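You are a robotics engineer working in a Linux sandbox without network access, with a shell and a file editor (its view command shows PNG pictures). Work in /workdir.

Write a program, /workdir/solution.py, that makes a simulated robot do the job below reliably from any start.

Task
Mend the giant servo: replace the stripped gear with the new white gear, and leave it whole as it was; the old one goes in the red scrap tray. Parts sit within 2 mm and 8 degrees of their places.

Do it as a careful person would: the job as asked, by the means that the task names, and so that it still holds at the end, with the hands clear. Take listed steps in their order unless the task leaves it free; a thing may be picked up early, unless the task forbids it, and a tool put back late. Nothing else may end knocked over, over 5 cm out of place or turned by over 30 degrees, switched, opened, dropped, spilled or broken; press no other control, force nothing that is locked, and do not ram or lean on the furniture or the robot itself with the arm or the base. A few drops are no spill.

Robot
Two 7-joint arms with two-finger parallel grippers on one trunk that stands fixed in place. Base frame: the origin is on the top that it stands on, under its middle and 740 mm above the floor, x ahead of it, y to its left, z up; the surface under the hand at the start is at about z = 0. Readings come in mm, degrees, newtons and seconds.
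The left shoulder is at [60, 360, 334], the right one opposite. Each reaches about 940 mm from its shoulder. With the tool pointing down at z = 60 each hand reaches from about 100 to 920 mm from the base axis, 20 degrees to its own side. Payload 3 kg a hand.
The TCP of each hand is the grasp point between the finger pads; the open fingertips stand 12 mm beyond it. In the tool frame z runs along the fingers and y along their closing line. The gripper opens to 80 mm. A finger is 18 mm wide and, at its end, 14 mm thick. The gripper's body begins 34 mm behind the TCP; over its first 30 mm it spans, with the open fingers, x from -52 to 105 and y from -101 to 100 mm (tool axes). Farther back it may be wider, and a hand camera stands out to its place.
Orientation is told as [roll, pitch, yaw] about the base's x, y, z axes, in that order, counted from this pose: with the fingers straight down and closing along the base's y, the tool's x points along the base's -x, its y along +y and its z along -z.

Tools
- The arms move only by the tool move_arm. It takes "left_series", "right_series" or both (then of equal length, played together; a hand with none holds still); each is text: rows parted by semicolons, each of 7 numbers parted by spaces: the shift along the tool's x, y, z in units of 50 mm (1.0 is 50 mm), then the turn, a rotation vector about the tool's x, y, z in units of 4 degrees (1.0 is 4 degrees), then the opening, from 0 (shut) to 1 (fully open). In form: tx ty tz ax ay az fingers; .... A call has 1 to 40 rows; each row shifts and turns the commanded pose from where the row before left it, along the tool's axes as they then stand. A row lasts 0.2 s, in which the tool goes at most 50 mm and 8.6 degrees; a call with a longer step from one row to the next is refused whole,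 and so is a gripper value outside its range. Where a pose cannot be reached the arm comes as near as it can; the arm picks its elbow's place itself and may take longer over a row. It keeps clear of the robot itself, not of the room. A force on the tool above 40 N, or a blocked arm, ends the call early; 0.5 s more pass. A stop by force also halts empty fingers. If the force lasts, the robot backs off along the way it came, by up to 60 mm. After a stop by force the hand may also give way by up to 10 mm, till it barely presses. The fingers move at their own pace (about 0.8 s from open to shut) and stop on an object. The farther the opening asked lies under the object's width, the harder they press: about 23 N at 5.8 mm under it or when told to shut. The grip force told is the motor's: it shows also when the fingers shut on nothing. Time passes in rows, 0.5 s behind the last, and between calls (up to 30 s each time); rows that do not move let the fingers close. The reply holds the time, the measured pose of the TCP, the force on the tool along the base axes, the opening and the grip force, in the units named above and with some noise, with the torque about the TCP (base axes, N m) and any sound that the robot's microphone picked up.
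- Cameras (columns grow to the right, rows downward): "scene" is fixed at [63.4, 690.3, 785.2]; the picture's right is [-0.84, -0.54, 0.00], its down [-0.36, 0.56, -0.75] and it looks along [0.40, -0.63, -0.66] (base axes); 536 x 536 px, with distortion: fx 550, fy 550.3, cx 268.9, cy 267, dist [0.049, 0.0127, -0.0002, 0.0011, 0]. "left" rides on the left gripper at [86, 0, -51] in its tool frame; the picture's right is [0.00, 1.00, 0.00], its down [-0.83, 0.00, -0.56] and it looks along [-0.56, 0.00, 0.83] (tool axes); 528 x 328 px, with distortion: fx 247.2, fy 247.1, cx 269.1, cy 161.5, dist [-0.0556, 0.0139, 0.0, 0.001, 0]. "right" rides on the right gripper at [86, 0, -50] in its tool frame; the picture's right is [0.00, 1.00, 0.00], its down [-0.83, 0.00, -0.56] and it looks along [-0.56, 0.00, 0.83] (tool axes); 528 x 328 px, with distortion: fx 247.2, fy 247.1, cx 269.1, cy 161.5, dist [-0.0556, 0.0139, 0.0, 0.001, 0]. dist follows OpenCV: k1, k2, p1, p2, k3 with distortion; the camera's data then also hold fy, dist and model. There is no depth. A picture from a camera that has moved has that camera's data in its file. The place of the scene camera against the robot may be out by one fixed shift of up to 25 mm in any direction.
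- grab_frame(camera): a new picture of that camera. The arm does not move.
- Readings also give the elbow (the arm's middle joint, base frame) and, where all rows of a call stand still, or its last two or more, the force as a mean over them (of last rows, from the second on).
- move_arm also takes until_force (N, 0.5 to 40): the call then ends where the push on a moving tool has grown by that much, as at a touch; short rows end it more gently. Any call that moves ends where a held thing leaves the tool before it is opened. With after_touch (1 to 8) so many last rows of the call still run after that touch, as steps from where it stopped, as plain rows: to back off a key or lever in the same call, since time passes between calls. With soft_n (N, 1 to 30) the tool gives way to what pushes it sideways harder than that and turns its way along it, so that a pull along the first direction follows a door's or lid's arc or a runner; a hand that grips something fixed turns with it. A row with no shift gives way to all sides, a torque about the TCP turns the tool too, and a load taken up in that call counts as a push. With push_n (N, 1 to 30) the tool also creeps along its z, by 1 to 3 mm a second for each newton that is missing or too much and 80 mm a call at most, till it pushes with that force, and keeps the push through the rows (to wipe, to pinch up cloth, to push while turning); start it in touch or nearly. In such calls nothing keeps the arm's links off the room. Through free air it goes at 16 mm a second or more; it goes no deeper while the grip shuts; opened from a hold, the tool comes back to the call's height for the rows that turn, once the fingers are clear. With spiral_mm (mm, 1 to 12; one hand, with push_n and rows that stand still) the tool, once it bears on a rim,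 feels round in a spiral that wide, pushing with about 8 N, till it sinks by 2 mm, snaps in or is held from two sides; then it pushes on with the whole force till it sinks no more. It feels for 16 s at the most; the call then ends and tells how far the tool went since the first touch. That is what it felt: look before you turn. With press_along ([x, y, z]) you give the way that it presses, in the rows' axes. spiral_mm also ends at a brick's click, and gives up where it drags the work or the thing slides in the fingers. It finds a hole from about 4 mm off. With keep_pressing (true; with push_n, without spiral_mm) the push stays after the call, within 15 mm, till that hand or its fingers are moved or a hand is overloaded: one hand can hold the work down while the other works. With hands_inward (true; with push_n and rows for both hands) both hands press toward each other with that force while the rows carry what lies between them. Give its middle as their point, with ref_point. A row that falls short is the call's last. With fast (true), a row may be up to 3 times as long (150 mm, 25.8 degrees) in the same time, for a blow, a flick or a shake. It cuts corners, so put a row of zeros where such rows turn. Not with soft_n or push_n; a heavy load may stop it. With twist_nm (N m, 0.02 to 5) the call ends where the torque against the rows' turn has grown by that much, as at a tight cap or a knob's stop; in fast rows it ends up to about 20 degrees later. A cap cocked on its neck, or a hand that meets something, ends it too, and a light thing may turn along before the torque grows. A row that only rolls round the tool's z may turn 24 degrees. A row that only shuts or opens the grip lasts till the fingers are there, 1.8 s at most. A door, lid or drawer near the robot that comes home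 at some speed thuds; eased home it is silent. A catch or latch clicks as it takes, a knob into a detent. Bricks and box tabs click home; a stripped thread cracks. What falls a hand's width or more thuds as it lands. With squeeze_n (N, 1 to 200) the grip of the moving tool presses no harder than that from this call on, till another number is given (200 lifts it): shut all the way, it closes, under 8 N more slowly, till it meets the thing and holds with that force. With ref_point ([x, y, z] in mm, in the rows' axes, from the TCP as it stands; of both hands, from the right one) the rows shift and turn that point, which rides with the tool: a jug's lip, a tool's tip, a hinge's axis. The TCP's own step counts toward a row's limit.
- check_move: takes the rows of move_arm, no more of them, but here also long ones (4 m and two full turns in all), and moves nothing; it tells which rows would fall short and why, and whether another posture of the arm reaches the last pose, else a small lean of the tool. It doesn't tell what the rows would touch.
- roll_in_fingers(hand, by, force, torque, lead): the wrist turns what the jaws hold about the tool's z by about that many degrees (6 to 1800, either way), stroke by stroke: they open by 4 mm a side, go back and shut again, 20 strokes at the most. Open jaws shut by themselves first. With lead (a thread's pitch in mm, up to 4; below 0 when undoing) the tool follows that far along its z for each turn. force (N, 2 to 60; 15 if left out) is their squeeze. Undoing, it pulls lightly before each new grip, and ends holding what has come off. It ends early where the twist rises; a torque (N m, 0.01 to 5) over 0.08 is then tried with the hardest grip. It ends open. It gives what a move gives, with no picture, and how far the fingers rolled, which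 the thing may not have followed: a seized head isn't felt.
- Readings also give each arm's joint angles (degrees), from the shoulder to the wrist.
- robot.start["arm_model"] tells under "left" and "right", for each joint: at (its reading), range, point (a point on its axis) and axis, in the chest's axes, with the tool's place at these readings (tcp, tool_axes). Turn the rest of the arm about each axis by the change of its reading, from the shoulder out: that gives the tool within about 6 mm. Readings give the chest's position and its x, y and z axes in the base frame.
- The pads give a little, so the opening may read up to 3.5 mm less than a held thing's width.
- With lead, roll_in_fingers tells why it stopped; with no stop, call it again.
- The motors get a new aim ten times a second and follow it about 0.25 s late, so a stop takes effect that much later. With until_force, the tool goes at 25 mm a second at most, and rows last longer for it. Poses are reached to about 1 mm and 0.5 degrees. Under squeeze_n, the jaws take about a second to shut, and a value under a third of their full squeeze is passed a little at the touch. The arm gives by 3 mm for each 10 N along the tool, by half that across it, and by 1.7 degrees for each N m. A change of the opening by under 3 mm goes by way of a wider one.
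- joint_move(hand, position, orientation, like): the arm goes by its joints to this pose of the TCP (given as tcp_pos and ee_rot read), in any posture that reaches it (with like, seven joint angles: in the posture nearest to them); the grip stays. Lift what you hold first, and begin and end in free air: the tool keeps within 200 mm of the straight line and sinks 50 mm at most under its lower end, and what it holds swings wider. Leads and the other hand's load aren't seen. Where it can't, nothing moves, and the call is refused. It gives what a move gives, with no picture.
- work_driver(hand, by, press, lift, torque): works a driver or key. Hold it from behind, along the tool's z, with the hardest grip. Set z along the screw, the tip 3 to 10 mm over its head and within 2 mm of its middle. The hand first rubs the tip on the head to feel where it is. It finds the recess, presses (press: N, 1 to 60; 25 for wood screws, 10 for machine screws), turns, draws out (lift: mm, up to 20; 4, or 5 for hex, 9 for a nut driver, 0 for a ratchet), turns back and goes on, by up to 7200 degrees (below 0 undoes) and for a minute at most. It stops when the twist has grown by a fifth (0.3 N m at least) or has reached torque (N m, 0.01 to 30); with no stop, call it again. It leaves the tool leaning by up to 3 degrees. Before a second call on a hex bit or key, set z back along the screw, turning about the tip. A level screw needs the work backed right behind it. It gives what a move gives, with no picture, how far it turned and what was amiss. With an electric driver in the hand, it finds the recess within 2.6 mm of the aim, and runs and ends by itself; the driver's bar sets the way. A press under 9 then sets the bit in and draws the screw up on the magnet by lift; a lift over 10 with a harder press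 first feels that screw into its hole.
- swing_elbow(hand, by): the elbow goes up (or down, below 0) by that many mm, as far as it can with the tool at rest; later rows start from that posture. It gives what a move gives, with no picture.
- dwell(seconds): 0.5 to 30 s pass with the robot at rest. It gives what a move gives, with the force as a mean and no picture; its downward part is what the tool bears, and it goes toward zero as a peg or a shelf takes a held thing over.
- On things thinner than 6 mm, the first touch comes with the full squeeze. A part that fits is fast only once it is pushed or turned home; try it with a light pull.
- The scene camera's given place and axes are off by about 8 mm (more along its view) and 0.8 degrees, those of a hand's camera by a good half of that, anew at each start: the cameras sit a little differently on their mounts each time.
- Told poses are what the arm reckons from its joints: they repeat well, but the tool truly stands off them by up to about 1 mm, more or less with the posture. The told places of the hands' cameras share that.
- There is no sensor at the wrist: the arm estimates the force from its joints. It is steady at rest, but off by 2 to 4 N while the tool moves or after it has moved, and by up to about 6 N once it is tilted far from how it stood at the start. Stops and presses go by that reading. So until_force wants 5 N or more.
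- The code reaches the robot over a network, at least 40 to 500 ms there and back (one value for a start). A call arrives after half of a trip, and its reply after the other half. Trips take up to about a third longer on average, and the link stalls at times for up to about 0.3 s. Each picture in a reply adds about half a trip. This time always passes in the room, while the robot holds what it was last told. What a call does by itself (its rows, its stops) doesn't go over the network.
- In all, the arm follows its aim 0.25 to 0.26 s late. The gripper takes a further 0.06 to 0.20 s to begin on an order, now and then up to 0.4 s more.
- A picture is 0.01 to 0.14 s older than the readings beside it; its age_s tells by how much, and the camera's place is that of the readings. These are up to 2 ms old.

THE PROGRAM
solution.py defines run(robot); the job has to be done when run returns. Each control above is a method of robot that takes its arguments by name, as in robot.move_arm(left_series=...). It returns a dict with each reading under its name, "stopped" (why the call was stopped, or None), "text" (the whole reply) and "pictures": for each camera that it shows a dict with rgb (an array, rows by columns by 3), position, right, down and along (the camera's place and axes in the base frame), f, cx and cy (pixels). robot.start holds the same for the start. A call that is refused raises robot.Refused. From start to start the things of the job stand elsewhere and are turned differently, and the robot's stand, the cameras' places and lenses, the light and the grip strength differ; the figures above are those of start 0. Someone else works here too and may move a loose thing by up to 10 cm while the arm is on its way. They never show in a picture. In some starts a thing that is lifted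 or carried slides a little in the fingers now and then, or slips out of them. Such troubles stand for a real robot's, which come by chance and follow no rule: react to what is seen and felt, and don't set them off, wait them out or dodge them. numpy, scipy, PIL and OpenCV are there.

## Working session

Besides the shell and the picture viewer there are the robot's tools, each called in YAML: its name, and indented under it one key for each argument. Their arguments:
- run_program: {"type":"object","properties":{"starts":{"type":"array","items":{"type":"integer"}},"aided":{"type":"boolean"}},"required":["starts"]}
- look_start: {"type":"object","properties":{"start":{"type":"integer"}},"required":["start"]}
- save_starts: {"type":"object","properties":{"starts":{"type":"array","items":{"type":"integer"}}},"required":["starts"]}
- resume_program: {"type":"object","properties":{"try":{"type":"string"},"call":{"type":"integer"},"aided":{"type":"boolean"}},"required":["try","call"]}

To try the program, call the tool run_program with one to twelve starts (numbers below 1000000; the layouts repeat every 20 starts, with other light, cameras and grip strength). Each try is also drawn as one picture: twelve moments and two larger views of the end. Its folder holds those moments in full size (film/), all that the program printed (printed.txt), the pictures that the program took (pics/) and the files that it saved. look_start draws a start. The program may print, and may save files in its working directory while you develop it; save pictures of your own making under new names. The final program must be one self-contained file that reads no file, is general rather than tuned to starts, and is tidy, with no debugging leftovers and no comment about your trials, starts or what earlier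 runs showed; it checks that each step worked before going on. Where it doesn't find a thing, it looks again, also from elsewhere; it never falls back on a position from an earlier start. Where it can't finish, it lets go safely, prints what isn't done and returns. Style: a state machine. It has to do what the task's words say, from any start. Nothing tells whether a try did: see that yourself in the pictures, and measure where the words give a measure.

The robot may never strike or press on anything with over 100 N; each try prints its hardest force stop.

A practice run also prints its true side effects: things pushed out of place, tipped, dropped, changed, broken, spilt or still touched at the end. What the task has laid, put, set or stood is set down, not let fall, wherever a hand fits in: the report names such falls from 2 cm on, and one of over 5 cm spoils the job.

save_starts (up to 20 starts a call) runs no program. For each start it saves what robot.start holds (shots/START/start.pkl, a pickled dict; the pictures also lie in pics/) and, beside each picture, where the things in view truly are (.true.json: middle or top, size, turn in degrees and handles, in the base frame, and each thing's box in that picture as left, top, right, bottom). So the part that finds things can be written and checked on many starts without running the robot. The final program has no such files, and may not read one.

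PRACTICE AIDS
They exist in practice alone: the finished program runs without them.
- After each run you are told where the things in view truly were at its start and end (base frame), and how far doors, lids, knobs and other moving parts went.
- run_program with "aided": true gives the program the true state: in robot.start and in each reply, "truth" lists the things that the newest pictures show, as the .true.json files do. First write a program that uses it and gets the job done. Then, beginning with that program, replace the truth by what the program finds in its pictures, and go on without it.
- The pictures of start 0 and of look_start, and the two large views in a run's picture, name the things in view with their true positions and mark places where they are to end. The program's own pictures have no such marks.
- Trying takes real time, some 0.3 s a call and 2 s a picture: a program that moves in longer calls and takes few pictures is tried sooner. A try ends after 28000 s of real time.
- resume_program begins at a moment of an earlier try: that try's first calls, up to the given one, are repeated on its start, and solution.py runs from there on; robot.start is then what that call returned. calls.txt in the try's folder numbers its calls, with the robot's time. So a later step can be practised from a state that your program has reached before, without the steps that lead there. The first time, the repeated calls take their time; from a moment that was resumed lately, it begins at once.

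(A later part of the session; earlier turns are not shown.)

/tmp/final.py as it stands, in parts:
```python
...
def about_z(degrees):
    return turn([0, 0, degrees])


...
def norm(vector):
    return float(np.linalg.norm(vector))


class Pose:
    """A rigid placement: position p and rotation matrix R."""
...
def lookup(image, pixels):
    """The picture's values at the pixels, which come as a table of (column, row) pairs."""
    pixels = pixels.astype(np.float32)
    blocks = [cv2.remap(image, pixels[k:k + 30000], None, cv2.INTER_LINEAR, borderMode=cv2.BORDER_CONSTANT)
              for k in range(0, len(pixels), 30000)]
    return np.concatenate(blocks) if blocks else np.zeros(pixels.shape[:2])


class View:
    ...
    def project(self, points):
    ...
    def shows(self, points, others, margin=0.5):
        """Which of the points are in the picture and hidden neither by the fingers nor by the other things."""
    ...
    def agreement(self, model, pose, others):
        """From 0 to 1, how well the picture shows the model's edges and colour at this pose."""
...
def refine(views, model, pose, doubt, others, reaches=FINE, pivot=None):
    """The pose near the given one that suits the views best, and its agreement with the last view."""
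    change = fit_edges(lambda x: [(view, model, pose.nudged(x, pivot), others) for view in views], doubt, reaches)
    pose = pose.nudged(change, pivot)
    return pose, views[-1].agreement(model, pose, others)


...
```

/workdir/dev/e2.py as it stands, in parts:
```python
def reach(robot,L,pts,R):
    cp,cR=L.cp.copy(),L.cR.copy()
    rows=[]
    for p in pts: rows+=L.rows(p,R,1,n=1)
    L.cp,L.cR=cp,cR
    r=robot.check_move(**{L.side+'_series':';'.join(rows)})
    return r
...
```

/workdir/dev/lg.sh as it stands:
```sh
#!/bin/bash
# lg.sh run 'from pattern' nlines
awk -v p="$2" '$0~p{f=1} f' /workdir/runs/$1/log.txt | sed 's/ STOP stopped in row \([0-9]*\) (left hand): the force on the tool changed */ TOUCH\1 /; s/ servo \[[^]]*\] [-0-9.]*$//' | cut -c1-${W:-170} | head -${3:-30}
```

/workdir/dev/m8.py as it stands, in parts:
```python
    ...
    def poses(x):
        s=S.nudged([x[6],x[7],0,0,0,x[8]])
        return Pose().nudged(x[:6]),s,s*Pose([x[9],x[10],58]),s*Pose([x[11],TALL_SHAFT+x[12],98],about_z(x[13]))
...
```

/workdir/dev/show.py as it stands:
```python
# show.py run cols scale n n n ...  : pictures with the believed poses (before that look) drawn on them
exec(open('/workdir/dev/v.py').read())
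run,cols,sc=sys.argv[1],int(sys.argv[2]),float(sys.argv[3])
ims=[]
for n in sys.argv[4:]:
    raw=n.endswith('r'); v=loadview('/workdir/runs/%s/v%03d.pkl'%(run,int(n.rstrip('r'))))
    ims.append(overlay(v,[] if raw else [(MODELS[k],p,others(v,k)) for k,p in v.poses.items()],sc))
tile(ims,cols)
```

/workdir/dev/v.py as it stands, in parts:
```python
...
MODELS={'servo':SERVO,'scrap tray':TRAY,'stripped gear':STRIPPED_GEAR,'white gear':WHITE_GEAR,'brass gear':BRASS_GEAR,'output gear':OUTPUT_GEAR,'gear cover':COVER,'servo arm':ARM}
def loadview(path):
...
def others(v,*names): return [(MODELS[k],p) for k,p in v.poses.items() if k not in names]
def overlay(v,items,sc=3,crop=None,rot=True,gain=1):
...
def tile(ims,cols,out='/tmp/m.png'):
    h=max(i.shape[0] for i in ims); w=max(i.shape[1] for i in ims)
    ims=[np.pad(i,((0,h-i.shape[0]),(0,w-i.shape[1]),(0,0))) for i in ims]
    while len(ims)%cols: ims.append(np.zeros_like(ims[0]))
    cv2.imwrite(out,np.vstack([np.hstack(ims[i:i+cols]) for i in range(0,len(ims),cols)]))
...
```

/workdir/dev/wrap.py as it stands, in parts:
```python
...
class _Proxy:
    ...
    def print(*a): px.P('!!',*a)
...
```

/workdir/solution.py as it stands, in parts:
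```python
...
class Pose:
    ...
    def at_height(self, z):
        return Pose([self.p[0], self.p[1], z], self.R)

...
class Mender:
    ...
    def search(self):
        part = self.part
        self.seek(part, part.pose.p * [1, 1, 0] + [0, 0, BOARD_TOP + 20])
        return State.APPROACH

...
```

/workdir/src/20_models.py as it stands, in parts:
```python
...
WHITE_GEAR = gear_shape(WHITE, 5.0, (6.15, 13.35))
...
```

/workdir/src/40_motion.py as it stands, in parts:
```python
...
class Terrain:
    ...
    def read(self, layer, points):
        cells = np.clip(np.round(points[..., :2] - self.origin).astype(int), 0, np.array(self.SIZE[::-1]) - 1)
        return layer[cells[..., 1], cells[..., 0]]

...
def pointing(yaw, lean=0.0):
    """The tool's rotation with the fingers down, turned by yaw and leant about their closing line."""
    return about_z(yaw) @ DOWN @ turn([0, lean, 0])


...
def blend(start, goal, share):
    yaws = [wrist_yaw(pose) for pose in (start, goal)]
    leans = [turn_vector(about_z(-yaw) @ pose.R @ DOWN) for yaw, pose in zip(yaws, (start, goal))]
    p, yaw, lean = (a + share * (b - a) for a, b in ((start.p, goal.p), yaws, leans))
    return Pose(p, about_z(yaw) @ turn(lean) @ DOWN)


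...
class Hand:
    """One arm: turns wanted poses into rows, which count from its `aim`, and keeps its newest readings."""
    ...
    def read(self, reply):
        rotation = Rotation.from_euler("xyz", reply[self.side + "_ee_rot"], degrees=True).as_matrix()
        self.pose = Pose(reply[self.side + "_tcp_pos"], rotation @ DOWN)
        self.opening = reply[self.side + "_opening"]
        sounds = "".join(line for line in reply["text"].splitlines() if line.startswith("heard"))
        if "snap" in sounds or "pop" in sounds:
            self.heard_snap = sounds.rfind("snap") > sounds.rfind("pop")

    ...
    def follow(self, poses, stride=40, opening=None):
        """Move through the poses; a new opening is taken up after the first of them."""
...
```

```bash
cd /workdir; dev/lg.sh 021_start21 '== seat gear cover' 400 | grep -v picture | awk '/== seat gear cover/{f=1} /== recover|== choose/{f=0} f' | cut -c1-150 | head -80
```

```text
== seat gear cover t254 cpu10
   #220 t257.9 l 15r   [306.7, 91.1, 175.2] [-0.1, -0.3, -89.7] F [0.8, -1.4, 0.3] op 39.6 gf 28.7  
      ag: cover 0.75, cover 0.75, cover 0.53, cover 0.54, servo 0.73
   #222 t259.6 l 4r   [306.4, 90.3, 150.2] [-0.1, -0.4, -89.7] F [1.0, -1.3, 0.0] op 39.6 gf 28.7  
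   #223 t260.6 l 2r   [307.1, 91.2, 150.1] [0.2, 0.0, -89.7] F [1.4, -1.0, 0.0] op 39.6 gf 29.1  
   #224 t261.6 l 2r   [307.1, 91.2, 150.0] [0.2, 0.0, -89.7] F [1.4, -0.6, 0.0] op 39.6 gf 28.8  
   #225 t268.3 l 32r U [306.1, 90.5, 96.4] [-0.1, -0.3, -89.6] F [0.4, 0.6, 0.6] op 39.6 gf 29.3 TOUCH30 ['heard: snap']
   #226 t269.9 l 3r   [306.3, 90.5, 96.9] [-0.1, -0.3, -89.7] F [1.5, -2.1, 0.9] op 57.6 gf 0.0  ['heard: pop']
   -> gear cover at [306.1  90.1  70.1] yaw 0.4 tilt 0.3 | true [306.0, 91.0] z70.0 yaw 0.0 tilt 0 hold 
== check gear cover t270 cpu10
   #227 t271.1 l 3r   [306.5, 90.8, 135.0] [-0.1, -0.3, -89.7] F [0.4, -0.9, -0.6] op 57.6 gf 0.0  
      ag: servo 0.70, cover 0.80
   -> gear cover at [306.1  90.1  70.1] yaw 0.4 tilt 0.3 | true [306.0, 91.0] z70.0 yaw 0.0 tilt 0 hold 
!! CHECK: the gear cover does not sit right
== seat gear cover t291 cpu12
   #248 t293.0 l 4r   [306.2, 90.8, 174.3] [0.0, 0.1, -89.5] F [0.3, -1.6, -0.8] op 39.6 gf 29.2  
      ag: cover 0.76, cover 0.75, cover 0.61, cover 0.50, servo 0.71
   #250 t294.7 l 4r   [305.9, 90.8, 147.9] [0.4, 0.5, -90.0] F [0.7, -0.9, 1.4] op 39.6 gf 28.8  
   #251 t301.2 l 32r U [306.1, 90.7, 95.2] [0.2, 0.3, -90.1] F [4.5, -0.5, -7.1] op 39.6 gf 29.0 TOUCH30 ['heard: snap']
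   #252 t302.6 l 3r   [306.2, 90.7, 95.3] [0.4, 0.5, -90.0] F [1.4, -0.5, 0.2] op 57.6 gf 0.0  ['heard: pop']
   -> gear cover at [306.4  90.7  70.1] yaw -0.2 tilt 0.0 | true [306.0, 91.0] z71.0 yaw 0.0 tilt 0 hold 
== check gear cover t303 cpu13
   #253 t303.8 l 3r   [306.3, 90.8, 135.7] [0.4, 0.4, -90.0] F [0.7, -1.0, 0.1] op 57.6 gf 0.1  
      ag: servo 0.71, cover 0.81
   -> gear cover at [306.4  90.7  70.1] yaw -0.2 tilt 0.0 | true [306.0, 91.0] z71.0 yaw 0.0 tilt 0 hold 
!! CHECK: the gear cover does not sit right
== seat gear cover t324 cpu15
   #274 t325.8 l 4r   [306.0, 90.6, 175.9] [0.3, 0.3, -89.7] F [0.5, -0.6, -0.4] op 39.6 gf 28.7  
      ag: cover 0.79, cover 0.79, cover 0.61, cover 0.53, servo 0.69
   #276 t327.4 l 4r   [305.9, 91.2, 149.4] [0.3, 0.2, -89.7] F [1.1, -1.3, 0.1] op 39.6 gf 28.9  
   #277 t334.0 l 32r U [306.0, 90.7, 97.0] [0.0, -0.1, -89.7] F [0.5, -1.3, 0.8] op 39.6 gf 29.8 TOUCH30 
   #278 t335.4 l 4r P [305.8, 91.0, 96.0] [0.0, -0.1, -89.7] F [1.0, -1.5, 0.5] op 39.6 gf 29.3  
   #279 t336.8 l 4r P [305.8, 91.0, 96.0] [-0.2, -0.1, -89.7] F [-4.3, 5.2, 8.1] op 39.6 gf 29.4  ['heard: snap']
   #280 t338.9 l 3r   [305.7, 91.0, 95.8] [0.0, -0.1, -89.7] F [0.5, -0.9, 0.3] op 57.6 gf 0.0  ['heard: pop']
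   -> gear cover at [305.8  91.3  69.7] yaw 0.2 tilt 0.5 | true [306.0, 91.0] z70.0 yaw 0.0 tilt 0 hold 
== check gear cover t339 cpu15
   #281 t340.1 l 3r   [306.1, 90.9, 132.9] [0.1, 0.1, -89.6] F [0.9, -0.9, 0.0] op 57.6 gf 0.0  
      ag: servo 0.69, cover 0.77
   -> gear cover at [305.8  91.3  69.7] yaw 0.2 tilt 0.5 | true [306.0, 91.0] z70.0 yaw 0.0 tilt 0 hold 
!! CHECK: the gear cover does not sit right
== seat gear cover t360 cpu17
   #302 t361.9 l 4r   [305.8, 92.8, 174.5] [0.0, -0.1, -89.6] F [0.5, 0.1, -1.2] op 39.6 gf 28.9  
      ag: cover 0.77, cover 0.76, cover 0.54, cover 0.51, servo 0.69
   #304 t363.7 l 4r   [305.4, 91.7, 149.2] [0.3, 0.2, -89.6] F [0.6, -1.9, 0.2] op 39.6 gf 29.2  
   #305 t364.7 l 2r   [305.1, 92.4, 149.3] [0.3, 0.3, -89.6] F [-0.2, -1.7, -0.2] op 39.6 gf 29.1  
   #306 t371.2 l 32r U [305.2, 92.1, 96.9] [0.3, 0.2, -89.6] F [0.7, -0.9, -0.3] op 39.6 gf 28.9 TOUCH30 
   #307 t372.6 l 4r P [305.1, 92.3, 95.5] [0.1, 0.1, -89.5] F [-0.1, -0.3, 1.1] op 39.6 gf 28.9  
   #308 t374.1 l 4r P [305.3, 92.2, 95.4] [0.1, 0.2, -89.5] F [-0.3, 2.1, 6.9] op 39.6 gf 28.6  
   #309 t375.5 l 4r P [305.3, 92.3, 95.3] [0.0, 0.2, -89.5] F [-3.5, 6.3, 12.6] op 39.6 gf 28.9  ['heard: snap']
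   #310 t377.3 l 3r   [305.2, 92.3, 95.1] [0.1, 0.1, -89.5] F [0.8, -0.2, -0.8] op 57.6 gf 0.0  ['heard: pop']
   -> gear cover at [305.3  91.7  69.5] yaw 0.4 tilt 0.2 | true [305.0, 92.0] z70.0 yaw 0.0 tilt 0 hold 
== check gear cover t377 cpu17
   #311 t378.5 l 3r   [305.4, 92.2, 132.7] [0.1, 0.1, -89.5] F [0.3, -0.2, 0.3] op 57.6 gf 0.0  
      ag: servo 0.70, cover 0.77
   -> gear cover at [305.3  91.7  69.5] yaw 0.4 tilt 0.2 | true [305.0, 92.0] z70.0 yaw 0.0 tilt 0 hold 
!! CHECK: the gear cover does not sit right
== seat gear cover t400 cpu19
   #333 t401.3 l 4r   [304.5, 92.5, 173.6] [0.2, -0.2, -89.5] F [0.7, -1.0, -0.2] op 39.6 gf 29.0  
      ag: cover 0.80, cover 0.80, cover 0.57, cover 0.54, servo 0.70
   #335 t402.9 l 4r   [304.7, 92.9, 148.2] [0.5, 0.3, -89.5] F [1.8, 0.5, 0.1] op 39.6 gf 29.3  
   #336 t404.0 l 2r   [304.6, 92.9, 148.2] [0.5, 0.3, -89.5] F [1.3, 0.9, -0.2] op 39.6 gf 28.6  
   #337 t410.5 l 32r U [304.2, 92.5, 95.7] [0.2, -0.1, -89.1] F [0.1, -1.0, 1.7] op 39.6 gf 29.3 TOUCH30 
   #338 t411.9 l 4r P [303.9, 92.9, 94.8] [0.0, -0.1, -89.4] F [-5.7, 6.0, 8.8] op 39.6 gf 29.2  ['heard: snap']
   #339 t413.6 l 3r   [304.1, 92.6, 94.8] [0.3, -0.1, -89.4] F [1.0, -1.0, 0.2] op 57.6 gf 0.1  ['heard: pop']
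   -> gear cover at [304.4  92.8  70.2] yaw 0.4 tilt 0.4 | true [304.0, 93.0] z70.0 yaw 0.0 tilt 0 hold 
== check gear cover t414 cpu19
   #340 t415.0 l 4r   [304.0, 92.6, 134.3] [0.8, -0.2, -89.4] F [1.8, -1.0, 0.9] op 57.6 gf 0.1  
      ag: servo 0.69, cover 0.83
   -> gear cover at [304.4  92.8  70.2] yaw 0.4 tilt 0.4 | true [304.0, 93.0] z70.0 yaw 0.0 tilt 0 hold 
!! CHECK: the gear cover does not sit right
== seat gear cover t435 cpu21
   #361 t436.6 l 4r   [303.6, 93.7, 175.8] [0.0, 0.0, -89.2] F [0.2, -1.2, -0.8] op 39.6 gf 28.5  
      ag: cover 0.77, cover 0.77, cover 0.53, cover 0.51, servo 0.71
   #363 t438.2 l 4r   [303.7, 93.6, 149.3] [0.4, 0.3, -89.2] F [0.6, -0.8, 0.7] op 39.6 gf 28.9  
   #364 t444.7 l 32r U [303.8, 93.0, 96.4] [0.3, 0.3, -88.9] F [-0.5, -0.5, 3.2] op 39.6 gf 28.8 TOUCH29 
   #365 t446.1 l 4r P [303.9, 93.8, 97.7] [0.3, 0.2, -88.9] F [-0.6, -2.0, -0.8] op 39.6 gf 28.7  
   #366 t447.5 l 4r P [303.8, 93.5, 95.8] [0.2, 0.2, -89.0] F [-1.4, -3.3, -0.7] op 39.6 gf 28.0  
   #367 t448.9 l 4r P [303.7, 93.3, 90.7] [0.3, 0.2, -89.0] F [0.7, -0.3, 5.6] op 39.6 gf 29.2  ['heard: snap']
   #368 t450.3 l 3r   [304.4, 94.1, 89.7] [0.3, 0.2, -89.0] F [1.4, -1.4, 0.4] op 57.6 gf 0.1  
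   -> gear cover at [304.1  93.4  64.9] yaw 0.6 tilt 0.1 | true [304.0, 95.0] z70.0 yaw 1.0 tilt 0 hold 
```

```bash
cd /workdir; grep -n -A4 '== check brass\|== check output\|== check gear cover\|== check servo arm' runs/021_start32/log.txt | grep -- '->' | cut -c1-130; W=260 dev/lg.sh 021_start32 '== approach brass gear t1[3-9]' 8;  W=260 dev/lg.sh 021_start32 '== search brass' 10; grep -c check: runs/021_start*/log.txt | tr '\n' ' '; for s in 23 25 33; do grep '^== ' runs/021_start$s/log.txt | grep -c search; done; grep '^== ' runs/021_start25/log.txt | sed 's/== //; s/ cpu.*//' | tr '\n' ',' | cut -c1000-3000
```

```text
49-   -> servo arm at [ 288.4 -219.4   12.3] yaw -6.2 tilt 0.1 | true [288.0, -220.0] z12.0 yaw -6.0 tilt 0 hold  servo [307.17  4
76-   -> gear cover at [ 368.  -299.4   12.4] yaw 0.7 tilt 0.1 | true [368.0, -299.0] z12.0 yaw 1.0 tilt 0 hold  servo [307.26  40
104-   -> output gear at [ 207.1 -199.8   12.4] yaw 0.4 tilt 0.2 | true [207.0, -200.0] z12.0 yaw 0.0 tilt 0 hold  servo [307.33  
135-   -> brass gear at [ 268.3 -319.8   12.7] yaw 0.0 tilt 0.1 | true [268.0, -321.0] z12.0 yaw 0.0 tilt 0 hold  servo [307.27  4
== approach brass gear t184 cpu7
   #130 t188.6 l 16r   [266.7, -364.7, 95.5] [-0.1, 0.1, -90.1] F [-0.5, 1.6, -1.5] op 24.2 gf 0.1  
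   #131 picture
      ag: brass 0.81, brass 0.81
   #132 t190.8 l 5r   [268.7, -320.2, 49.6] [0.0, 0.1, -89.5] F [1.4, -1.2, 1.1] op 24.2 gf 0.1  
   #133 picture
      ag: brass 0.00, brass 0.00
   -> brass gear at [ 268.3 -319.9   12.7] yaw 0.5 tilt 0.1 | true [192.0, -367.0] z12.0 yaw 0.0 tilt 0 hold 
== search brass gear t191 cpu7
   #135 t193.2 l 5r   [269.0, -282.2, 163.1] [0.2, -0.3, -90.0] F [-0.5, -1.0, -0.8] op 24.2 gf 0.1  
   #136 picture
      ag: cover 0.85, arm 0.88, brass 0.91, brass 0.67, brass 0.16, brass 0.27, brass 0.91
   -> brass gear at [ 191.9 -366.6   12.2] yaw 0.3 tilt 0.0 | true [192.0, -367.0] z12.0 yaw 0.0 tilt 0 hold 
== approach brass gear t193 cpu7
   #137 check: left hand would fall short: row 3, 4, 5, 6 (row 3: the arm would meet the robot's body; short by 27.0 mm and 0.0 degrees; no clear posture reaches the
   #138 check: left hand would fall short: row 3, 4, 5, 6 (row 3: the arm would meet the robot's body; short by 27.0 mm and 2.0 degrees; no clear posture reaches the
   #139 check: left hand would fall short: row 3, 4, 5, 6 (row 3: the arm would meet the robot's body; short by 29.0 mm and 3.0 degrees; no clear posture reaches the
   #140 check: left hand would fall short: row 3, 4, 5, 6 (row 3: the arm would meet the robot's body; short by 26.0 mm and 4.0 degrees; no clear posture reaches the
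runs/021_start21/log.txt:8 runs/021_start22/log.txt:0 runs/021_start23/log.txt:0 runs/021_start25/log.txt:0 runs/021_start26/log.txt:9 runs/021_start27/log.txt:0 runs/021_start29/log.txt:0 runs/021_start30/log.txt:0 runs/021_start32/log.txt:1406 runs/021_start33/log.txt:0 24
13
11
ach white gear t214,search white gear t225,approach white gear t227,search white gear t238,approach white gear t241,search white gear t252,approach white gear t254,search white gear t265,approach white gear t267,search white gear t278,approach white gear t280,search white gear t291,approach white gear t294,search white gear t304,approach white gear t307,grasp white gear t318,lift white gear t322,seat white gear t324,check white gear t337,choose_step white gear t339,approach brass gear t339,grasp brass gear t344,lift brass gear t349,seat brass gear t350,check brass gear t366,choose_step brass gear t367,approach output gear t367,grasp output gear t374,lift output gear t381,seat output gear t383,check output gear t399,choose_step output gear t401,approach gear cover t401,grasp gear cover t408,lift gear cover t413,seat gear cover t415,check gear cover t433,choose_step gear cover t434,approach servo arm t434,grasp servo arm t441,lift servo arm t446,seat servo arm t447,check servo arm t458,recover servo arm t460,search servo arm t462,approach servo arm t463,grasp servo arm t474,lift servo arm t479,seat servo arm t480,check servo arm t490,choose_step servo arm t492,inspect stripped gear t492,end t500,
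```

```bash
cd /workdir; for s in 23 25 33; do grep '^== search' runs/021_start$s/log.txt | sed 's/== search //; s/ t[0-9].*//' | sort | uniq -c | tr '\n' ' '; echo; done; dev/lg.sh 021_start25 '== approach white' 20;  dev/lg.sh 021_start23 '== approach white' 14; dev/lg.sh 021_start33 '== approach white' 14; W=200 dev/lg.sh 021_start33 '== approach servo arm t[23]' 22
```

```text
      1 gear cover      23 white gear 
      1 servo arm      12 white gear 
      2 servo arm       9 white gear 
== approach white gear t149 cpu5
   #94 t152.2 l 6r   [286.2, -64.1, 98.5] [0.1, -0.3, -89.8] F [0.1, 0.2, -0.2] op 23.8 gf 0.0  
   #95 picture
      ag: outpu 0.71, arm 0.70, white 0.76, white 0.76
   #97 t155.8 l 10r   [289.2, -17.2, 102.7] [0.1, -0.2, -149.7] F [0.2, -1.4, -1.5] op 23.8 gf 0.0  
   #98 picture
      ag: arm 0.68, white 0.71, white 0.72
   #100 t159.7 l 11r   [286.8, -18.8, 53.4] [-0.2, -0.2, -89.7] F [1.4, -1.4, -1.8] op 23.8 gf 0.1  
   #101 picture
      ag: arm 0.66, white 0.21, white 0.20
   -> white gear at [286.8 -19.6  20.1] yaw -0.1 tilt 0.0 | true [287.0, -20.0] z20.0 yaw 0.0 tilt 0 hold 
== search white gear t160 cpu6
   #103 t162.3 l 5r   [285.2, 17.6, 163.9] [0.1, 0.1, -89.8] F [-0.1, -0.8, -1.4] op 23.8 gf 0.0  
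   #104 picture
      ag: tray 0.91, white 0.75, white 0.15, white 0.05, white 0.11, white 0.25, white 0.75
   -> white gear at [286.6 -19.1  20. ] yaw -0.1 tilt 0.0 | true [287.0, -20.0] z20.0 yaw 0.0 tilt 0 hold 
== approach white gear t162 cpu6
   #107 t165.3 l 5r   [286.8, -64.0, 98.2] [0.2, 0.1, -90.2] F [0.0, 0.3, -0.8] op 23.8 gf 0.0  
   #108 picture
      ag: outpu 0.74, arm 0.71, white 0.74, white 0.74
== approach white gear t128 cpu5
   #95 t130.8 l 6r   [287.4, -64.8, 98.8] [0.0, 0.2, -90.2] F [1.1, -0.4, -1.6] op 23.7 gf 0.0  
   #96 picture
      ag: tray 0.89, brass 0.82, outpu 0.65, white 0.80, white 0.80
   #98 t133.8 l 10r   [290.5, -17.9, 102.6] [-0.2, 0.0, -150.0] F [1.5, 1.2, -0.4] op 23.7 gf 0.0  
   #99 picture
      ag: brass 0.83, outpu 0.68, white 0.74, white 0.76
   #101 t137.0 l 11r   [286.9, -19.8, 53.0] [-0.3, 0.0, -89.9] F [1.5, 1.7, -0.8] op 23.7 gf 0.1  
   #102 picture
      ag: brass 0.85, outpu 0.78, white 0.30, white 0.30
   -> white gear at [287.3 -19.8  19.9] yaw 0.1 tilt 0.0 | true [287.0, -20.0] z20.0 yaw 0.0 tilt 0 hold 
== search white gear t137 cpu6
   #104 t138.9 l 5r   [286.2, 17.4, 164.1] [-0.3, 0.0, -89.9] F [-0.3, -0.8, -2.1] op 23.7 gf 0.1  
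   #105 picture
== approach white gear t119 cpu6
   #89 t120.8 l 6r   [286.8, -64.0, 97.9] [0.0, 0.1, -90.1] F [0.4, 1.1, -0.3] op 24.4 gf 0.0  
   #90 picture
      ag: tray 0.89, brass 0.82, outpu 0.64, white 0.77, white 0.77
   #92 t123.6 l 10r   [290.4, -17.1, 102.3] [0.1, 0.1, -149.9] F [0.3, -0.2, -0.3] op 24.4 gf 0.0  
   #93 picture
      ag: brass 0.81, outpu 0.69, white 0.74, white 0.76
   #95 t126.7 l 11r   [286.9, -19.4, 53.5] [-0.1, 0.0, -91.2] F [-0.4, 1.3, -1.1] op 24.4 gf 0.0  
   #96 picture
      ag: brass 0.86, outpu 0.76, white 0.18, white 0.17
   -> white gear at [287.5 -19.5  20.2] yaw -1.1 tilt 0.0 | true [287.0, -20.0] z20.0 yaw 0.0 tilt 0 hold 
== search white gear t127 cpu6
   #98 t128.8 l 5r   [285.5, 18.9, 163.3] [0.2, 0.1, -90.1] F [0.7, 0.0, -1.2] op 24.4 gf 0.1  
   #99 picture
== approach servo arm t22 cpu3
   #15 t25.0 l 7r   [357.2, 156.2, 144.1] [0.0, -0.1, -90.1] F [-1.8, 0.5, -0.3] op 33.9 gf 0.0  
   #16 picture
      ag: servo 0.68, arm 0.78, arm 0.78
   -> servo arm at [357.6 156.3 110.2] yaw -0.0 tilt 0.0 | true [357.0, 156.0] z110.0 yaw 0.0 tilt 0 hold 
== grasp servo arm t25 cpu3
   #17 t27.3 l 8r U [357.4, 156.4, 123.8] [0.0, -0.1, -90.1] F [-0.3, -0.4, 0.3] op 33.9 gf 0.1  
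   #18 t28.9 l 3r   [357.1, 156.4, 123.9] [0.0, -0.1, -90.1] F [-1.7, -0.2, 1.1] op 17.2 gf 25.4  
   -> servo arm at [357.6 156.3 110.2] yaw -0.0 tilt 0.0 | true [357.0, 156.0] z110.0 yaw 0.0 tilt 0 hold [-0.07  0.   13.68]
== lift servo arm t29 cpu3
   #19 t30.2 l 4r   [357.3, 156.3, 151.7] [0.0, -0.1, -90.1] F [0.9, -0.7, -2.1] op 17.6 gf 25.8  ['heard: pop']
   #20 picture
      ag: arm 0.24, arm 0.36, arm 0.35, arm 0.34
   -> servo arm at [357.3 156.2 138. ] yaw -0.0 tilt 0.0 | true [357.0, 156.0] z137.0 yaw -11.0 tilt 0 hold [-0.07  0.   13.68]
== park servo arm t30 cpu3
   #22 t34.3 l 16r   [277.4, -220.3, 55.3] [0.0, -0.1, -90.1] F [0.0, 0.7, -1.2] op 17.4 gf 26.4  
   #23 picture
      ag: arm 0.22, arm 0.20, arm 0.17, arm 0.19
   #24 t38.0 l 15r U [277.2, -220.3, 26.0] [0.0, -0.1, -90.1] F [-0.7, -0.4, 0.5] op 17.4 gf 25.9 TOUCH14 
   #25 t39.4 l 3r   [277.4, -219.4, 26.1] [0.0, -0.1, -90.1] F [-1.0, 0.2, -0.3] op 34.4 gf 0.0  
   -> servo arm at [ 277.2 -220.4   12.3] yaw -0.0 tilt 0.0 | true [277.0, -220.0] z12.0 yaw -11.0 tilt 0 hold 
== check servo arm t39 cpu3
```

```bash
cd /workdir; cat > /tmp/a.py <<'E'
exec(open('/workdir/dev/v.py').read())
ims=[]
for run,n in (('021_start25',101),('021_start23',102),('021_start33',96),('021_start25',98)):
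    v=loadview('/workdir/runs/%s/v%03d.pkl'%(run,n)); p=v.poses['white gear']; o=others(v,'white gear')
    ins=p(WHITE_GEAR.inside); ins=ins[v.shows(ins,o,0)]; px=v.project(ins)[None]
    print(run,[np.percentile(lookup(s,px),[10,50,90]).round(3) for s in v.shades])
    ims.append(overlay(v,[],1.2))
tile(ims,2)
E
python3 /tmp/a.py
```

```text
021_start25 [array([0.01, 0.01, 0.02]), array([0.03, 0.03, 0.04]), array([0.49, 0.75, 0.87])]
021_start23 [array([0.01, 0.02, 0.02]), array([0.03, 0.03, 0.04]), array([0.42, 0.77, 0.89])]
021_start33 [array([0.01, 0.02, 0.02]), array([0.03, 0.03, 0.04]), array([0.43, 0.74, 0.85])]
021_start25 [array([0.01, 0.01, 0.02]), array([0.01, 0.02, 0.02]), array([0.84, 1.37, 1.52])]
```

View /tmp/m.png

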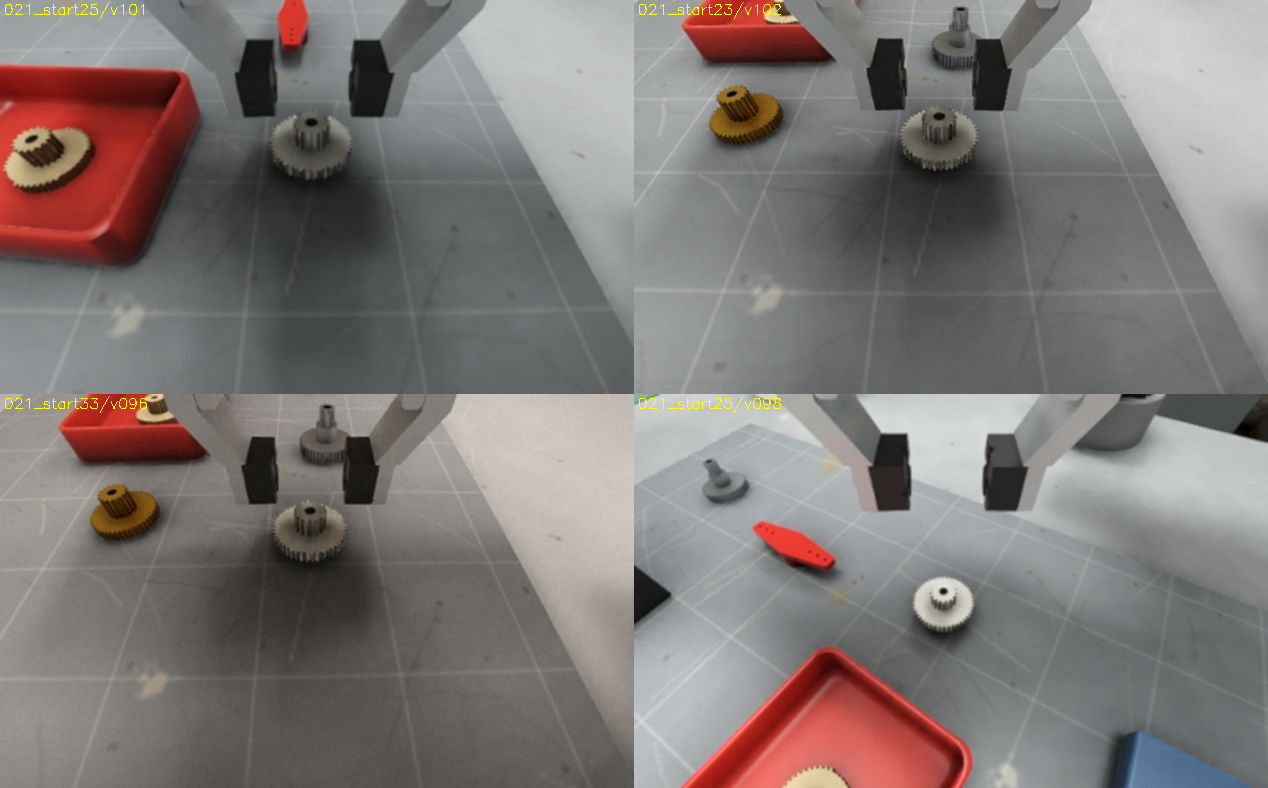

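```bash
cd /workdir; cat > dev/survey.py <<'E'
exec(open('/workdir/dev/v.py').read())
NAMES={'clamped giant servo':'servo','red servo arm':'servo arm','red scrap tray':'scrap tray'}
def true_poses(v):
    out={}
    for t in v.truth or []:
        k=NAMES.get(t['name'],t['name'])
        if 'centre' in t and k in MODELS and t['tilt']<3: out[k]=Pose([*t['centre'][:2],t['foot_top_z'][0]],about_z(t['yaw']+90))
    return out
if __name__=='__main__':
  rows=[]
  for f in sorted(sum([glob.glob('/workdir/runs/%s*/v*.pkl'%p) for p in sys.argv[1:]],[])):
    v=loadview(f)
    if v.state['board'] is None: continue
    T=true_poses(v)
    if 'stripped gear' in v.state['stack'] and 'gear cover' in v.state['stack']: pass
    for k,p in T.items():
        if k not in v.poses or norm(v.poses[k].p-p.p)>4: continue
        m=MODELS[k]; o=others(v,k); ins=p(m.inside); sh=v.shows(ins,o,0); d=norm(p.p-v.camera.p)
        if d>300 or (sh.mean()<0.8 and k not in('servo',v.state['part'])) or sh.sum()<5: continue
        q,a=refine([v],m,p,(1.5,1.5,.5,.3,.3,1.5),o)
        px=v.project(q(m.inside)[sh])[None]; S=np.array([lookup(s,px)[0] for s in v.shades])
        keep=m.colour; m.colour=((-9,9),)*3; e=v.agreement(m,q,o); m.colour=keep
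        rows.append((k,v.name,d,e,S,v.hold is not None and k==v.state['part']))
  pickle.dump(rows,open('/tmp/rows.pkl','wb'))
E
time python3 dev/survey.py 019 021_start2[2-9] 021_start3[03]; cat > dev/survey2.py <<'E'
exec(open('/workdir/dev/v.py').read())
rows=pickle.load(open('/tmp/rows.pkl','rb'))
for k,m in MODELS.items():
    R=[r for r in rows if r[0]==k]
    e=np.array([r[3] for r in R]); c=np.array([np.all([(s>=lo)&(s<=hi) for s,(lo,hi) in zip(r[4],m.colour)],0).mean() for r in R]); med=np.array([np.median(r[4],1) for r in R])
    print(k,len(R),'edge',np.percentile(e,[0,1,10,50]),'col',np.percentile(c,[0,1,10,50]),'| med',*[np.percentile(med[:,i],[0,5,95,100]).round(3).tolist() for i in range(3)])
    print('    worst',[(R[i][1][4:],round(R[i][2]),round(e[i],2),round(c[i],2)) for i in np.argsort(e*np.minimum(1,c/.45))[:3]].__repr__().replace('np.float64',''))
E
python3 dev/survey2.py
```

```text
servo 367 edge [0.   0.29 0.66 0.73] col [0.25 0.25 0.54 0.8 ] | med [-0.089, -0.069, 0.007, 0.012] [-0.107, -0.085, -0.0, 0.003] [0.394, 0.537, 0.73, 1.214]
    worst [('start25/v234', 218, (0.0), (0.6)), ('start25/v143', 219, (0.0), (0.6)), ('start25/v195', 218, (0.0), (0.6))]
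scrap tray 148 edge [0.59 0.63 0.7  0.85] col [0.85 0.89 0.93 0.98] | med [0.241, 0.324, 0.473, 0.487] [0.014, 0.018, 0.027, 0.029] [0.399, 0.441, 0.855, 1.061]
    worst [('start25/v084', 183, (0.59), (1.0)), ('start22/v087', 144, (0.62), (0.94)), ('start27/v088', 133, (0.63), (1.0))]
stripped gear 262 edge [0.62 0.63 0.72 0.83] col [0.44 0.55 0.69 0.88] | med [0.032, 0.041, 0.078, 0.116] [0.055, 0.074, 0.105, 0.11] [0.152, 0.2, 1.413, 1.633]
    worst [('start31/v062', 151, (0.62), (1.0)), ('start24/v062', 150, (0.63), (1.0)), ('start26/v063', 122, (0.63), (1.0))]
white gear 317 edge [0.54 0.58 0.67 0.76] col [0.   0.   0.13 0.77] | med [-0.002, 0.008, 0.018, 0.023] [0.007, 0.012, 0.033, 0.038] [0.278, 0.408, 1.476, 2.024]
    worst [('start33/v220', 122, (0.73), (0.0)), ('start33/v217', 122, (0.63), (0.0)), ('start24/v104', 120, (0.79), (0.0))]
brass gear 272 edge [0.46 0.49 0.71 0.81] col [0.18 0.23 0.81 0.98] | med [-0.012, 0.049, 0.233, 0.267] [0.098, 0.19, 0.266, 0.276] [0.103, 0.133, 1.443, 1.681]
    worst [('start33/v197', 160, (0.77), (0.18)), ('start33/v184', 161, (0.79), (0.2)), ('start33/v171', 161, (0.79), (0.22))]
output gear 355 edge [0.25 0.36 0.6  0.7 ] col [0.69 0.79 0.94 1.  ] | med [-0.009, -0.004, 0.014, 0.02] [-0.004, 0.0, 0.017, 0.019] [0.187, 0.247, 0.96, 1.587]
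    worst [('start31/v069', 106, (0.25), (1.0)), ('start31/v114', 99, (0.28), (1.0)), ('start31/v065', 108, (0.3), (1.0))]
gear cover 147 edge [0.59 0.61 0.73 0.81] col [0.71 0.73 0.9  1.  ] | med [-0.007, -0.003, 0.015, 0.018] [-0.009, -0.005, 0.011, 0.015] [0.161, 0.173, 0.319, 0.425]
    worst [('start27/v236', 161, (0.59), (1.0)), ('start27/v203', 160, (0.61), (1.0)), ('start37/v133', 132, (0.61), (0.71))]
servo arm 321 edge [0.34 0.43 0.48 0.8 ] col [0.85 0.97 1.   1.  ] | med [0.257, 0.327, 0.518, 0.546] [0.009, 0.016, 0.032, 0.033] [0.199, 0.26, 1.015, 1.17]
    worst [('start37/v011', 153, (0.34), (0.85)), ('start33/v168', 289, (0.42), (1.0)), ('start33/v181', 289, (0.43), (1.0))]
real	0m51.841s
user	0m50.794s
sys	0m1.038s
```

```bash
cd /workdir; for n in 65 69 114; do grep -A1 "#$n picture" runs/019_start31/log.txt | tail -1; done; python3 dev/show.py 019_start31 2 1.2 69r 69 114r 65r
```

```text
      ag: brass 0.78, brass 0.79, brass 0.77, brass 0.67, outpu 0.73, arm 0.91
      ag: outpu 0.71, arm 0.90, brass 0.84, brass 0.84
      ag: arm 0.89, brass 0.81, brass 0.83
```

View /tmp/m.png

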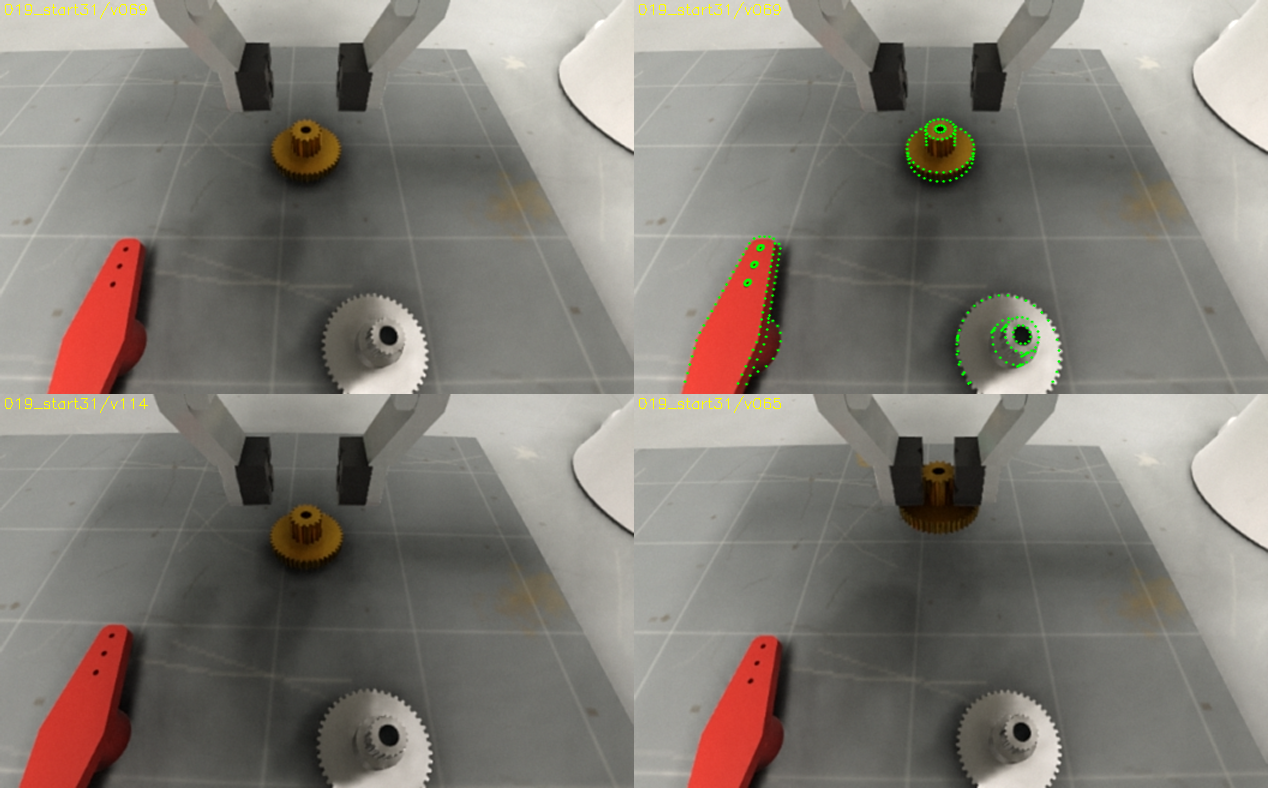

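```bash
cd /workdir && cat > /tmp/t.py <<'E'

def run(robot):
    import re,pickle
    h=Hand(robot,'left')
    h.follow([h.pose.at_height(400)])
    g=Pose([400,100,400],pointing(-90)); h.follow([blend(h.pose,g,.5),g])
    out={}
    for yaw in range(-270,61,30):
        for x in range(120,561,40):
            for ys in (range(0,-601,-40),range(0,761,40)):
                home=Pose([400,0,200],pointing(yaw))
                pre=[blend(h.pose,home,s) for s in (.33,.66,1)]+[Pose([(400+x)/2,0,100],home.R)]
                rows=h.rows([(p,1000) for p in pre+[Pose([x,y,35],home.R) for y in ys]],180)
                t=robot.check_move(left_series=';'.join(rows))['text']
                m=re.search(r'short: row ([\d, ]+)',t); bad=[int(k) for k in re.findall(r'\d+',m.group(1))] if m else []
                for k,y in enumerate(ys): out[yaw,x,y]=(k+5) not in bad
                if yaw==-90 and x==200: print(t[:400])
    pickle.dump(out,open('reach.pkl','wb'))
E
cat src/[0-3]*.py src/40_motion.py /tmp/t.py > solution.py
```

```text
(no output)
```

run_program:
  starts: [32]
  aided: true

```text
start 32: the program ran to its end; ended at 75 s after 290 calls; force stops 0; side effects: none; picture: runs/022_start32/film.png
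truly, at the start (base frame, mm): white gear middle [237.0, -120.0, 27.0], turned -90.0 degrees; gear cover middle [307.0, 40.0, 89.0], turned -90.0 degrees; red servo arm middle [307.0, 56.0, 117.0], turned -90.0 degrees; red scrap tray top [353.0, -96.0, 16.0], turned 95.0 degrees; red scrap tray middle [353.0, -96.0, 23.0], turned 95.0 degrees; servo leaflet middle [595.0, 39.0, 133.0], turned -91.0 degrees; clamped giant servo middle [307.0, 40.0, 66.0], turned -90.0 degrees; servo project board middle [307.0, 40.0, 14.0], turned -90.0 degrees
truly, at the end (base frame, mm): white gear middle [237.0, -120.0, 27.0], turned -90.0 degrees; gear cover middle [307.0, 40.0, 89.0], turned -90.0 degrees; red servo arm middle [307.0, 56.0, 117.0], turned -90.0 degrees; red scrap tray top [353.0, -96.0, 16.0], turned 95.0 degrees; red scrap tray middle [353.0, -96.0, 23.0], turned 95.0 degrees; servo leaflet middle [595.0, 39.0, 133.0], turned -91.0 degrees; clamped giant servo middle [307.0, 40.0, 66.0], turned -90.0 degrees; servo project board middle [307.0, 40.0, 14.0], turned -90.0 degrees
left hand would fall short: row 12, 13, 14, 15, 16, 17, 18, 19, 20 (row 12: the arm would meet the robot's body; short by 34.0 mm and 0.0 degrees; no clear posture reaches the last pose from here)
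left hand would fall short: row 12, 13, 14, 15, 16, 17, 18, 19, 20, 21, 22, 23, 24 (row 12: the arm would meet the robot's body; short by 33.0 mm and 0.0 degrees; another posture of the arm reaches the last pose)
```

```bash
cd /workdir && python3 - <<'E'
import pickle,glob
o=pickle.load(open(glob.glob('runs/022*/reach.pkl')[0],'rb'))
ys=range(760,-601,-40)
for yaws in ((-270,-240,-210),(-180,-150,-120),(-90,-60,-30),(0,30,60)):
    print('    ',*['%-36s'%('yaw %d (y 760..-600)'%y) for y in yaws])
    for x in range(560,119,-40):
        print('%4d'%x,*['%-36s'%''.join(('.' if y else ':') if o[yaw,x,y] else '#' for y in ys) for yaw in yaws])
E
```

```text
     yaw -270 (y 760..-600)               yaw -240 (y 760..-600)               yaw -210 (y 760..-600)              
 560 #############......:.##############  #######............:....###########  ...................:....########### 
 520 ############.......:..#############  ######.............:...############  ...................:...############ 
 480 ############.......:..#############  ######.............:..#############  ...................:..############# 
 440 ###########........:..#############  ######.............:..#############  #..................:..############# 
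 400 ###########........:..#############  ######.............:.........######  #..................:.........###### 
 360 ##########.........:..#############  #######............:.........######  #..................:.........###### 
 320 ##########..#......:..#############  #######............:.........######  ##.................:.........###### 
 280 #########.....#....:..#############  ...................:.........######  ...................:.........###### 
 240 #############..#...:..#############  ###########........:......#########  ...................:.........###### 
 200 #################..:.##############  ############.......:.....##########  ############.......:.....########## 
 160 ##################.:.##############  #############......:....###########  #############......:....########### 
 120 ###################################  ###################:....###########  ##############.....:....########### 
     yaw -180 (y 760..-600)               yaw -150 (y 760..-600)               yaw -120 (y 760..-600)              
 560 ...................:....###########  ...................:....###########  ...................:....########### 
 520 ...................:...############  ...................:...############  ...................:...############ 
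 480 ...................:..#############  ...................:..#############  ...................:..############# 
 440 ...................:..#############  ...................:..#############  ...................:..############# 
 400 ...................:.........######  ...................:.........######  ...................:.........###### 
 360 ...................:.........######  ...................:.........######  ...................:.........###### 
 320 ...................:.........######  ...................:.........######  ...................:.........###### 
 280 ...................:.........######  ...................:.........######  ...................:.........###### 
 240 ...................:.........######  ...................:.........######  #############......:........####### 
 200 ############.......:.......########  ##############.....:.......########  ##############.....:.......######## 
 160 ##############.....:....###########  ###############....:.....##########  ###############....:.....########## 
 120 ###############....:....###########  ###############....:.....##########  ###############....:############### 
     yaw -90 (y 760..-600)                yaw -60 (y 760..-600)                yaw -30 (y 760..-600)               
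 560 ...................:....###########  ...................:....###########  ...................:...############ 
 520 ...................:...############  ...................:...############  ...................:...############ 
 480 ...................:..#############  ...................:..#############  ...................:..############# 
 440 ...................:..#############  ...................:..#############  ...................:..############# 
 400 ...................:.........######  ...................:.........######  ...................:.........###### 
 360 ...................:.........######  ...................:.........######  ...................:.........###### 
 320 ...................:.........######  ...................:..........#####  ...................:..........##### 
 280 ...................:.........######  ...................:.........######  ...................:.........###### 
 240 ############.......:......#########  ###########........:......#########  #############......:........####### 
 200 #############......:......#########  ##############.....:.....##########  ##############.....:.....########## 
 160 ###############....:......#########  ###############....:....###########  ###############....:....########### 
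 120 ###################################  ###################:....###########  ###############....:############### 
     yaw 0 (y 760..-600)                  yaw 30 (y 760..-600)                 yaw 60 (y 760..-600)                
 560 ...................:...############  ...................:...############  ...................:...############ 
 520 ...................:...############  ...................:...############  ...................:...############ 
 480 ...................:..#############  ...................:..#############  ...................:..############# 
 440 ...................:..#############  ...................:..#############  ...................:..############# 
 400 ...................:.........######  ...................:.........######  ...................:.........###### 
 360 ...................:.........######  ...................:.........######  ...................:.........###### 
 320 ...................:..........#####  ...................:.........######  ...................:........####### 
 280 ...................:.........######  ...................:.........######  ...................:........####### 
 240 #############......:......#########  ###########........:......#########  #############......:.......######## 
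 200 #############......:......#########  ##############.....:.....##########  ##############.....:.....########## 
 160 ###############....:....###########  ###############....:....###########  ###############....:....########### 
 120 ###################################  ###################:.##############  ###############....################ 
```

```bash
cd /workdir; dev/lg.sh 021_start25 '== seat servo arm' 17 | grep -v picture; for r in 021_start2[2-9] 021_start3[03] 019; do for d in runs/$r*; do grep -A7 '== lift servo arm\|== check servo arm' $d/log.txt | grep -- '-> servo arm' | sed 's/.*| true.* yaw \([-0-9.]*\) .*/\1/' | tr '\n' ' '; echo -n '| '; done; done
```

```text
== seat servo arm t447 cpu15
   #343 t451.1 l 13r   [356.0, 156.5, 151.2] [-0.1, 0.1, -89.7] F [-0.1, -1.4, -0.4] op 17.4 gf 21.8  
      ag: arm 0.20, arm 0.22, arm 0.22, arm 0.23, servo 0.69
   #345 t452.9 l 3r   [356.1, 156.3, 137.2] [-0.1, 0.1, -89.7] F [-0.6, -1.2, 0.1] op 17.4 gf 22.1  
   #346 t456.6 l 15r U [356.4, 156.1, 124.6] [0.3, -0.2, -89.8] F [-0.6, -0.3, 1.1] op 17.4 gf 21.8 TOUCH14 ['heard: snap']
   #347 t458.2 l 3r   [356.4, 156.1, 124.6] [0.3, -0.2, -89.3] F [-0.3, -0.3, 0.5] op 34.5 gf 0.0  ['heard: pop']
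   -> servo arm at [355.9 156.4 110.5] yaw 0.1 tilt 0.3 | true [356.0, 156.0] z110.0 yaw -10.0 tilt 0 hold 
== check servo arm t458 cpu16
   #348 t459.6 l 3r   [356.0, 156.3, 152.1] [0.3, -0.2, -89.3] F [0.9, -0.8, -0.5] op 34.5 gf 0.1  
      ag: servo 0.66, arm 0.22
   -> servo arm at [355.9 156.4 110.5] yaw 0.1 tilt 0.3 | true [356.0, 156.0] z110.0 yaw -10.0 tilt 0 hold 
!! CHECK: the servo arm does not sit right
== recover servo arm t460 cpu16
   #350 t461.5 l 3r   [356.1, 156.3, 152.0] [0.3, -0.2, -89.3] F [0.8, -0.7, -0.8] op 34.5 gf 0.1  
   -> servo arm at [355.9 156.4 110.5] yaw 0.1 tilt 0.3 | true [356.0, 156.0] z110.0 yaw -10.0 tilt 0 hold 
0.0 0.0 0.0 0.0 | 0.0 11.0 11.0 0.0 | 0.0 0.0 0.0 -10.0 -10.0 0.0 | 0.0 0.0 0.0 1.0 | 0.0 0.0 0.0 1.0 | 0.0 0.0 0.0 0.0 | 0.0 0.0 0.0 0.0 | -11.0 -11.0 -13.0 0.0 | 0.0 0.0 0.0 1.0 | 0.0 0.0 0.0 0.0 | 0.0 0.0 0.0 0.0 | 0.0 0.0 0.0 1.0 | 
```

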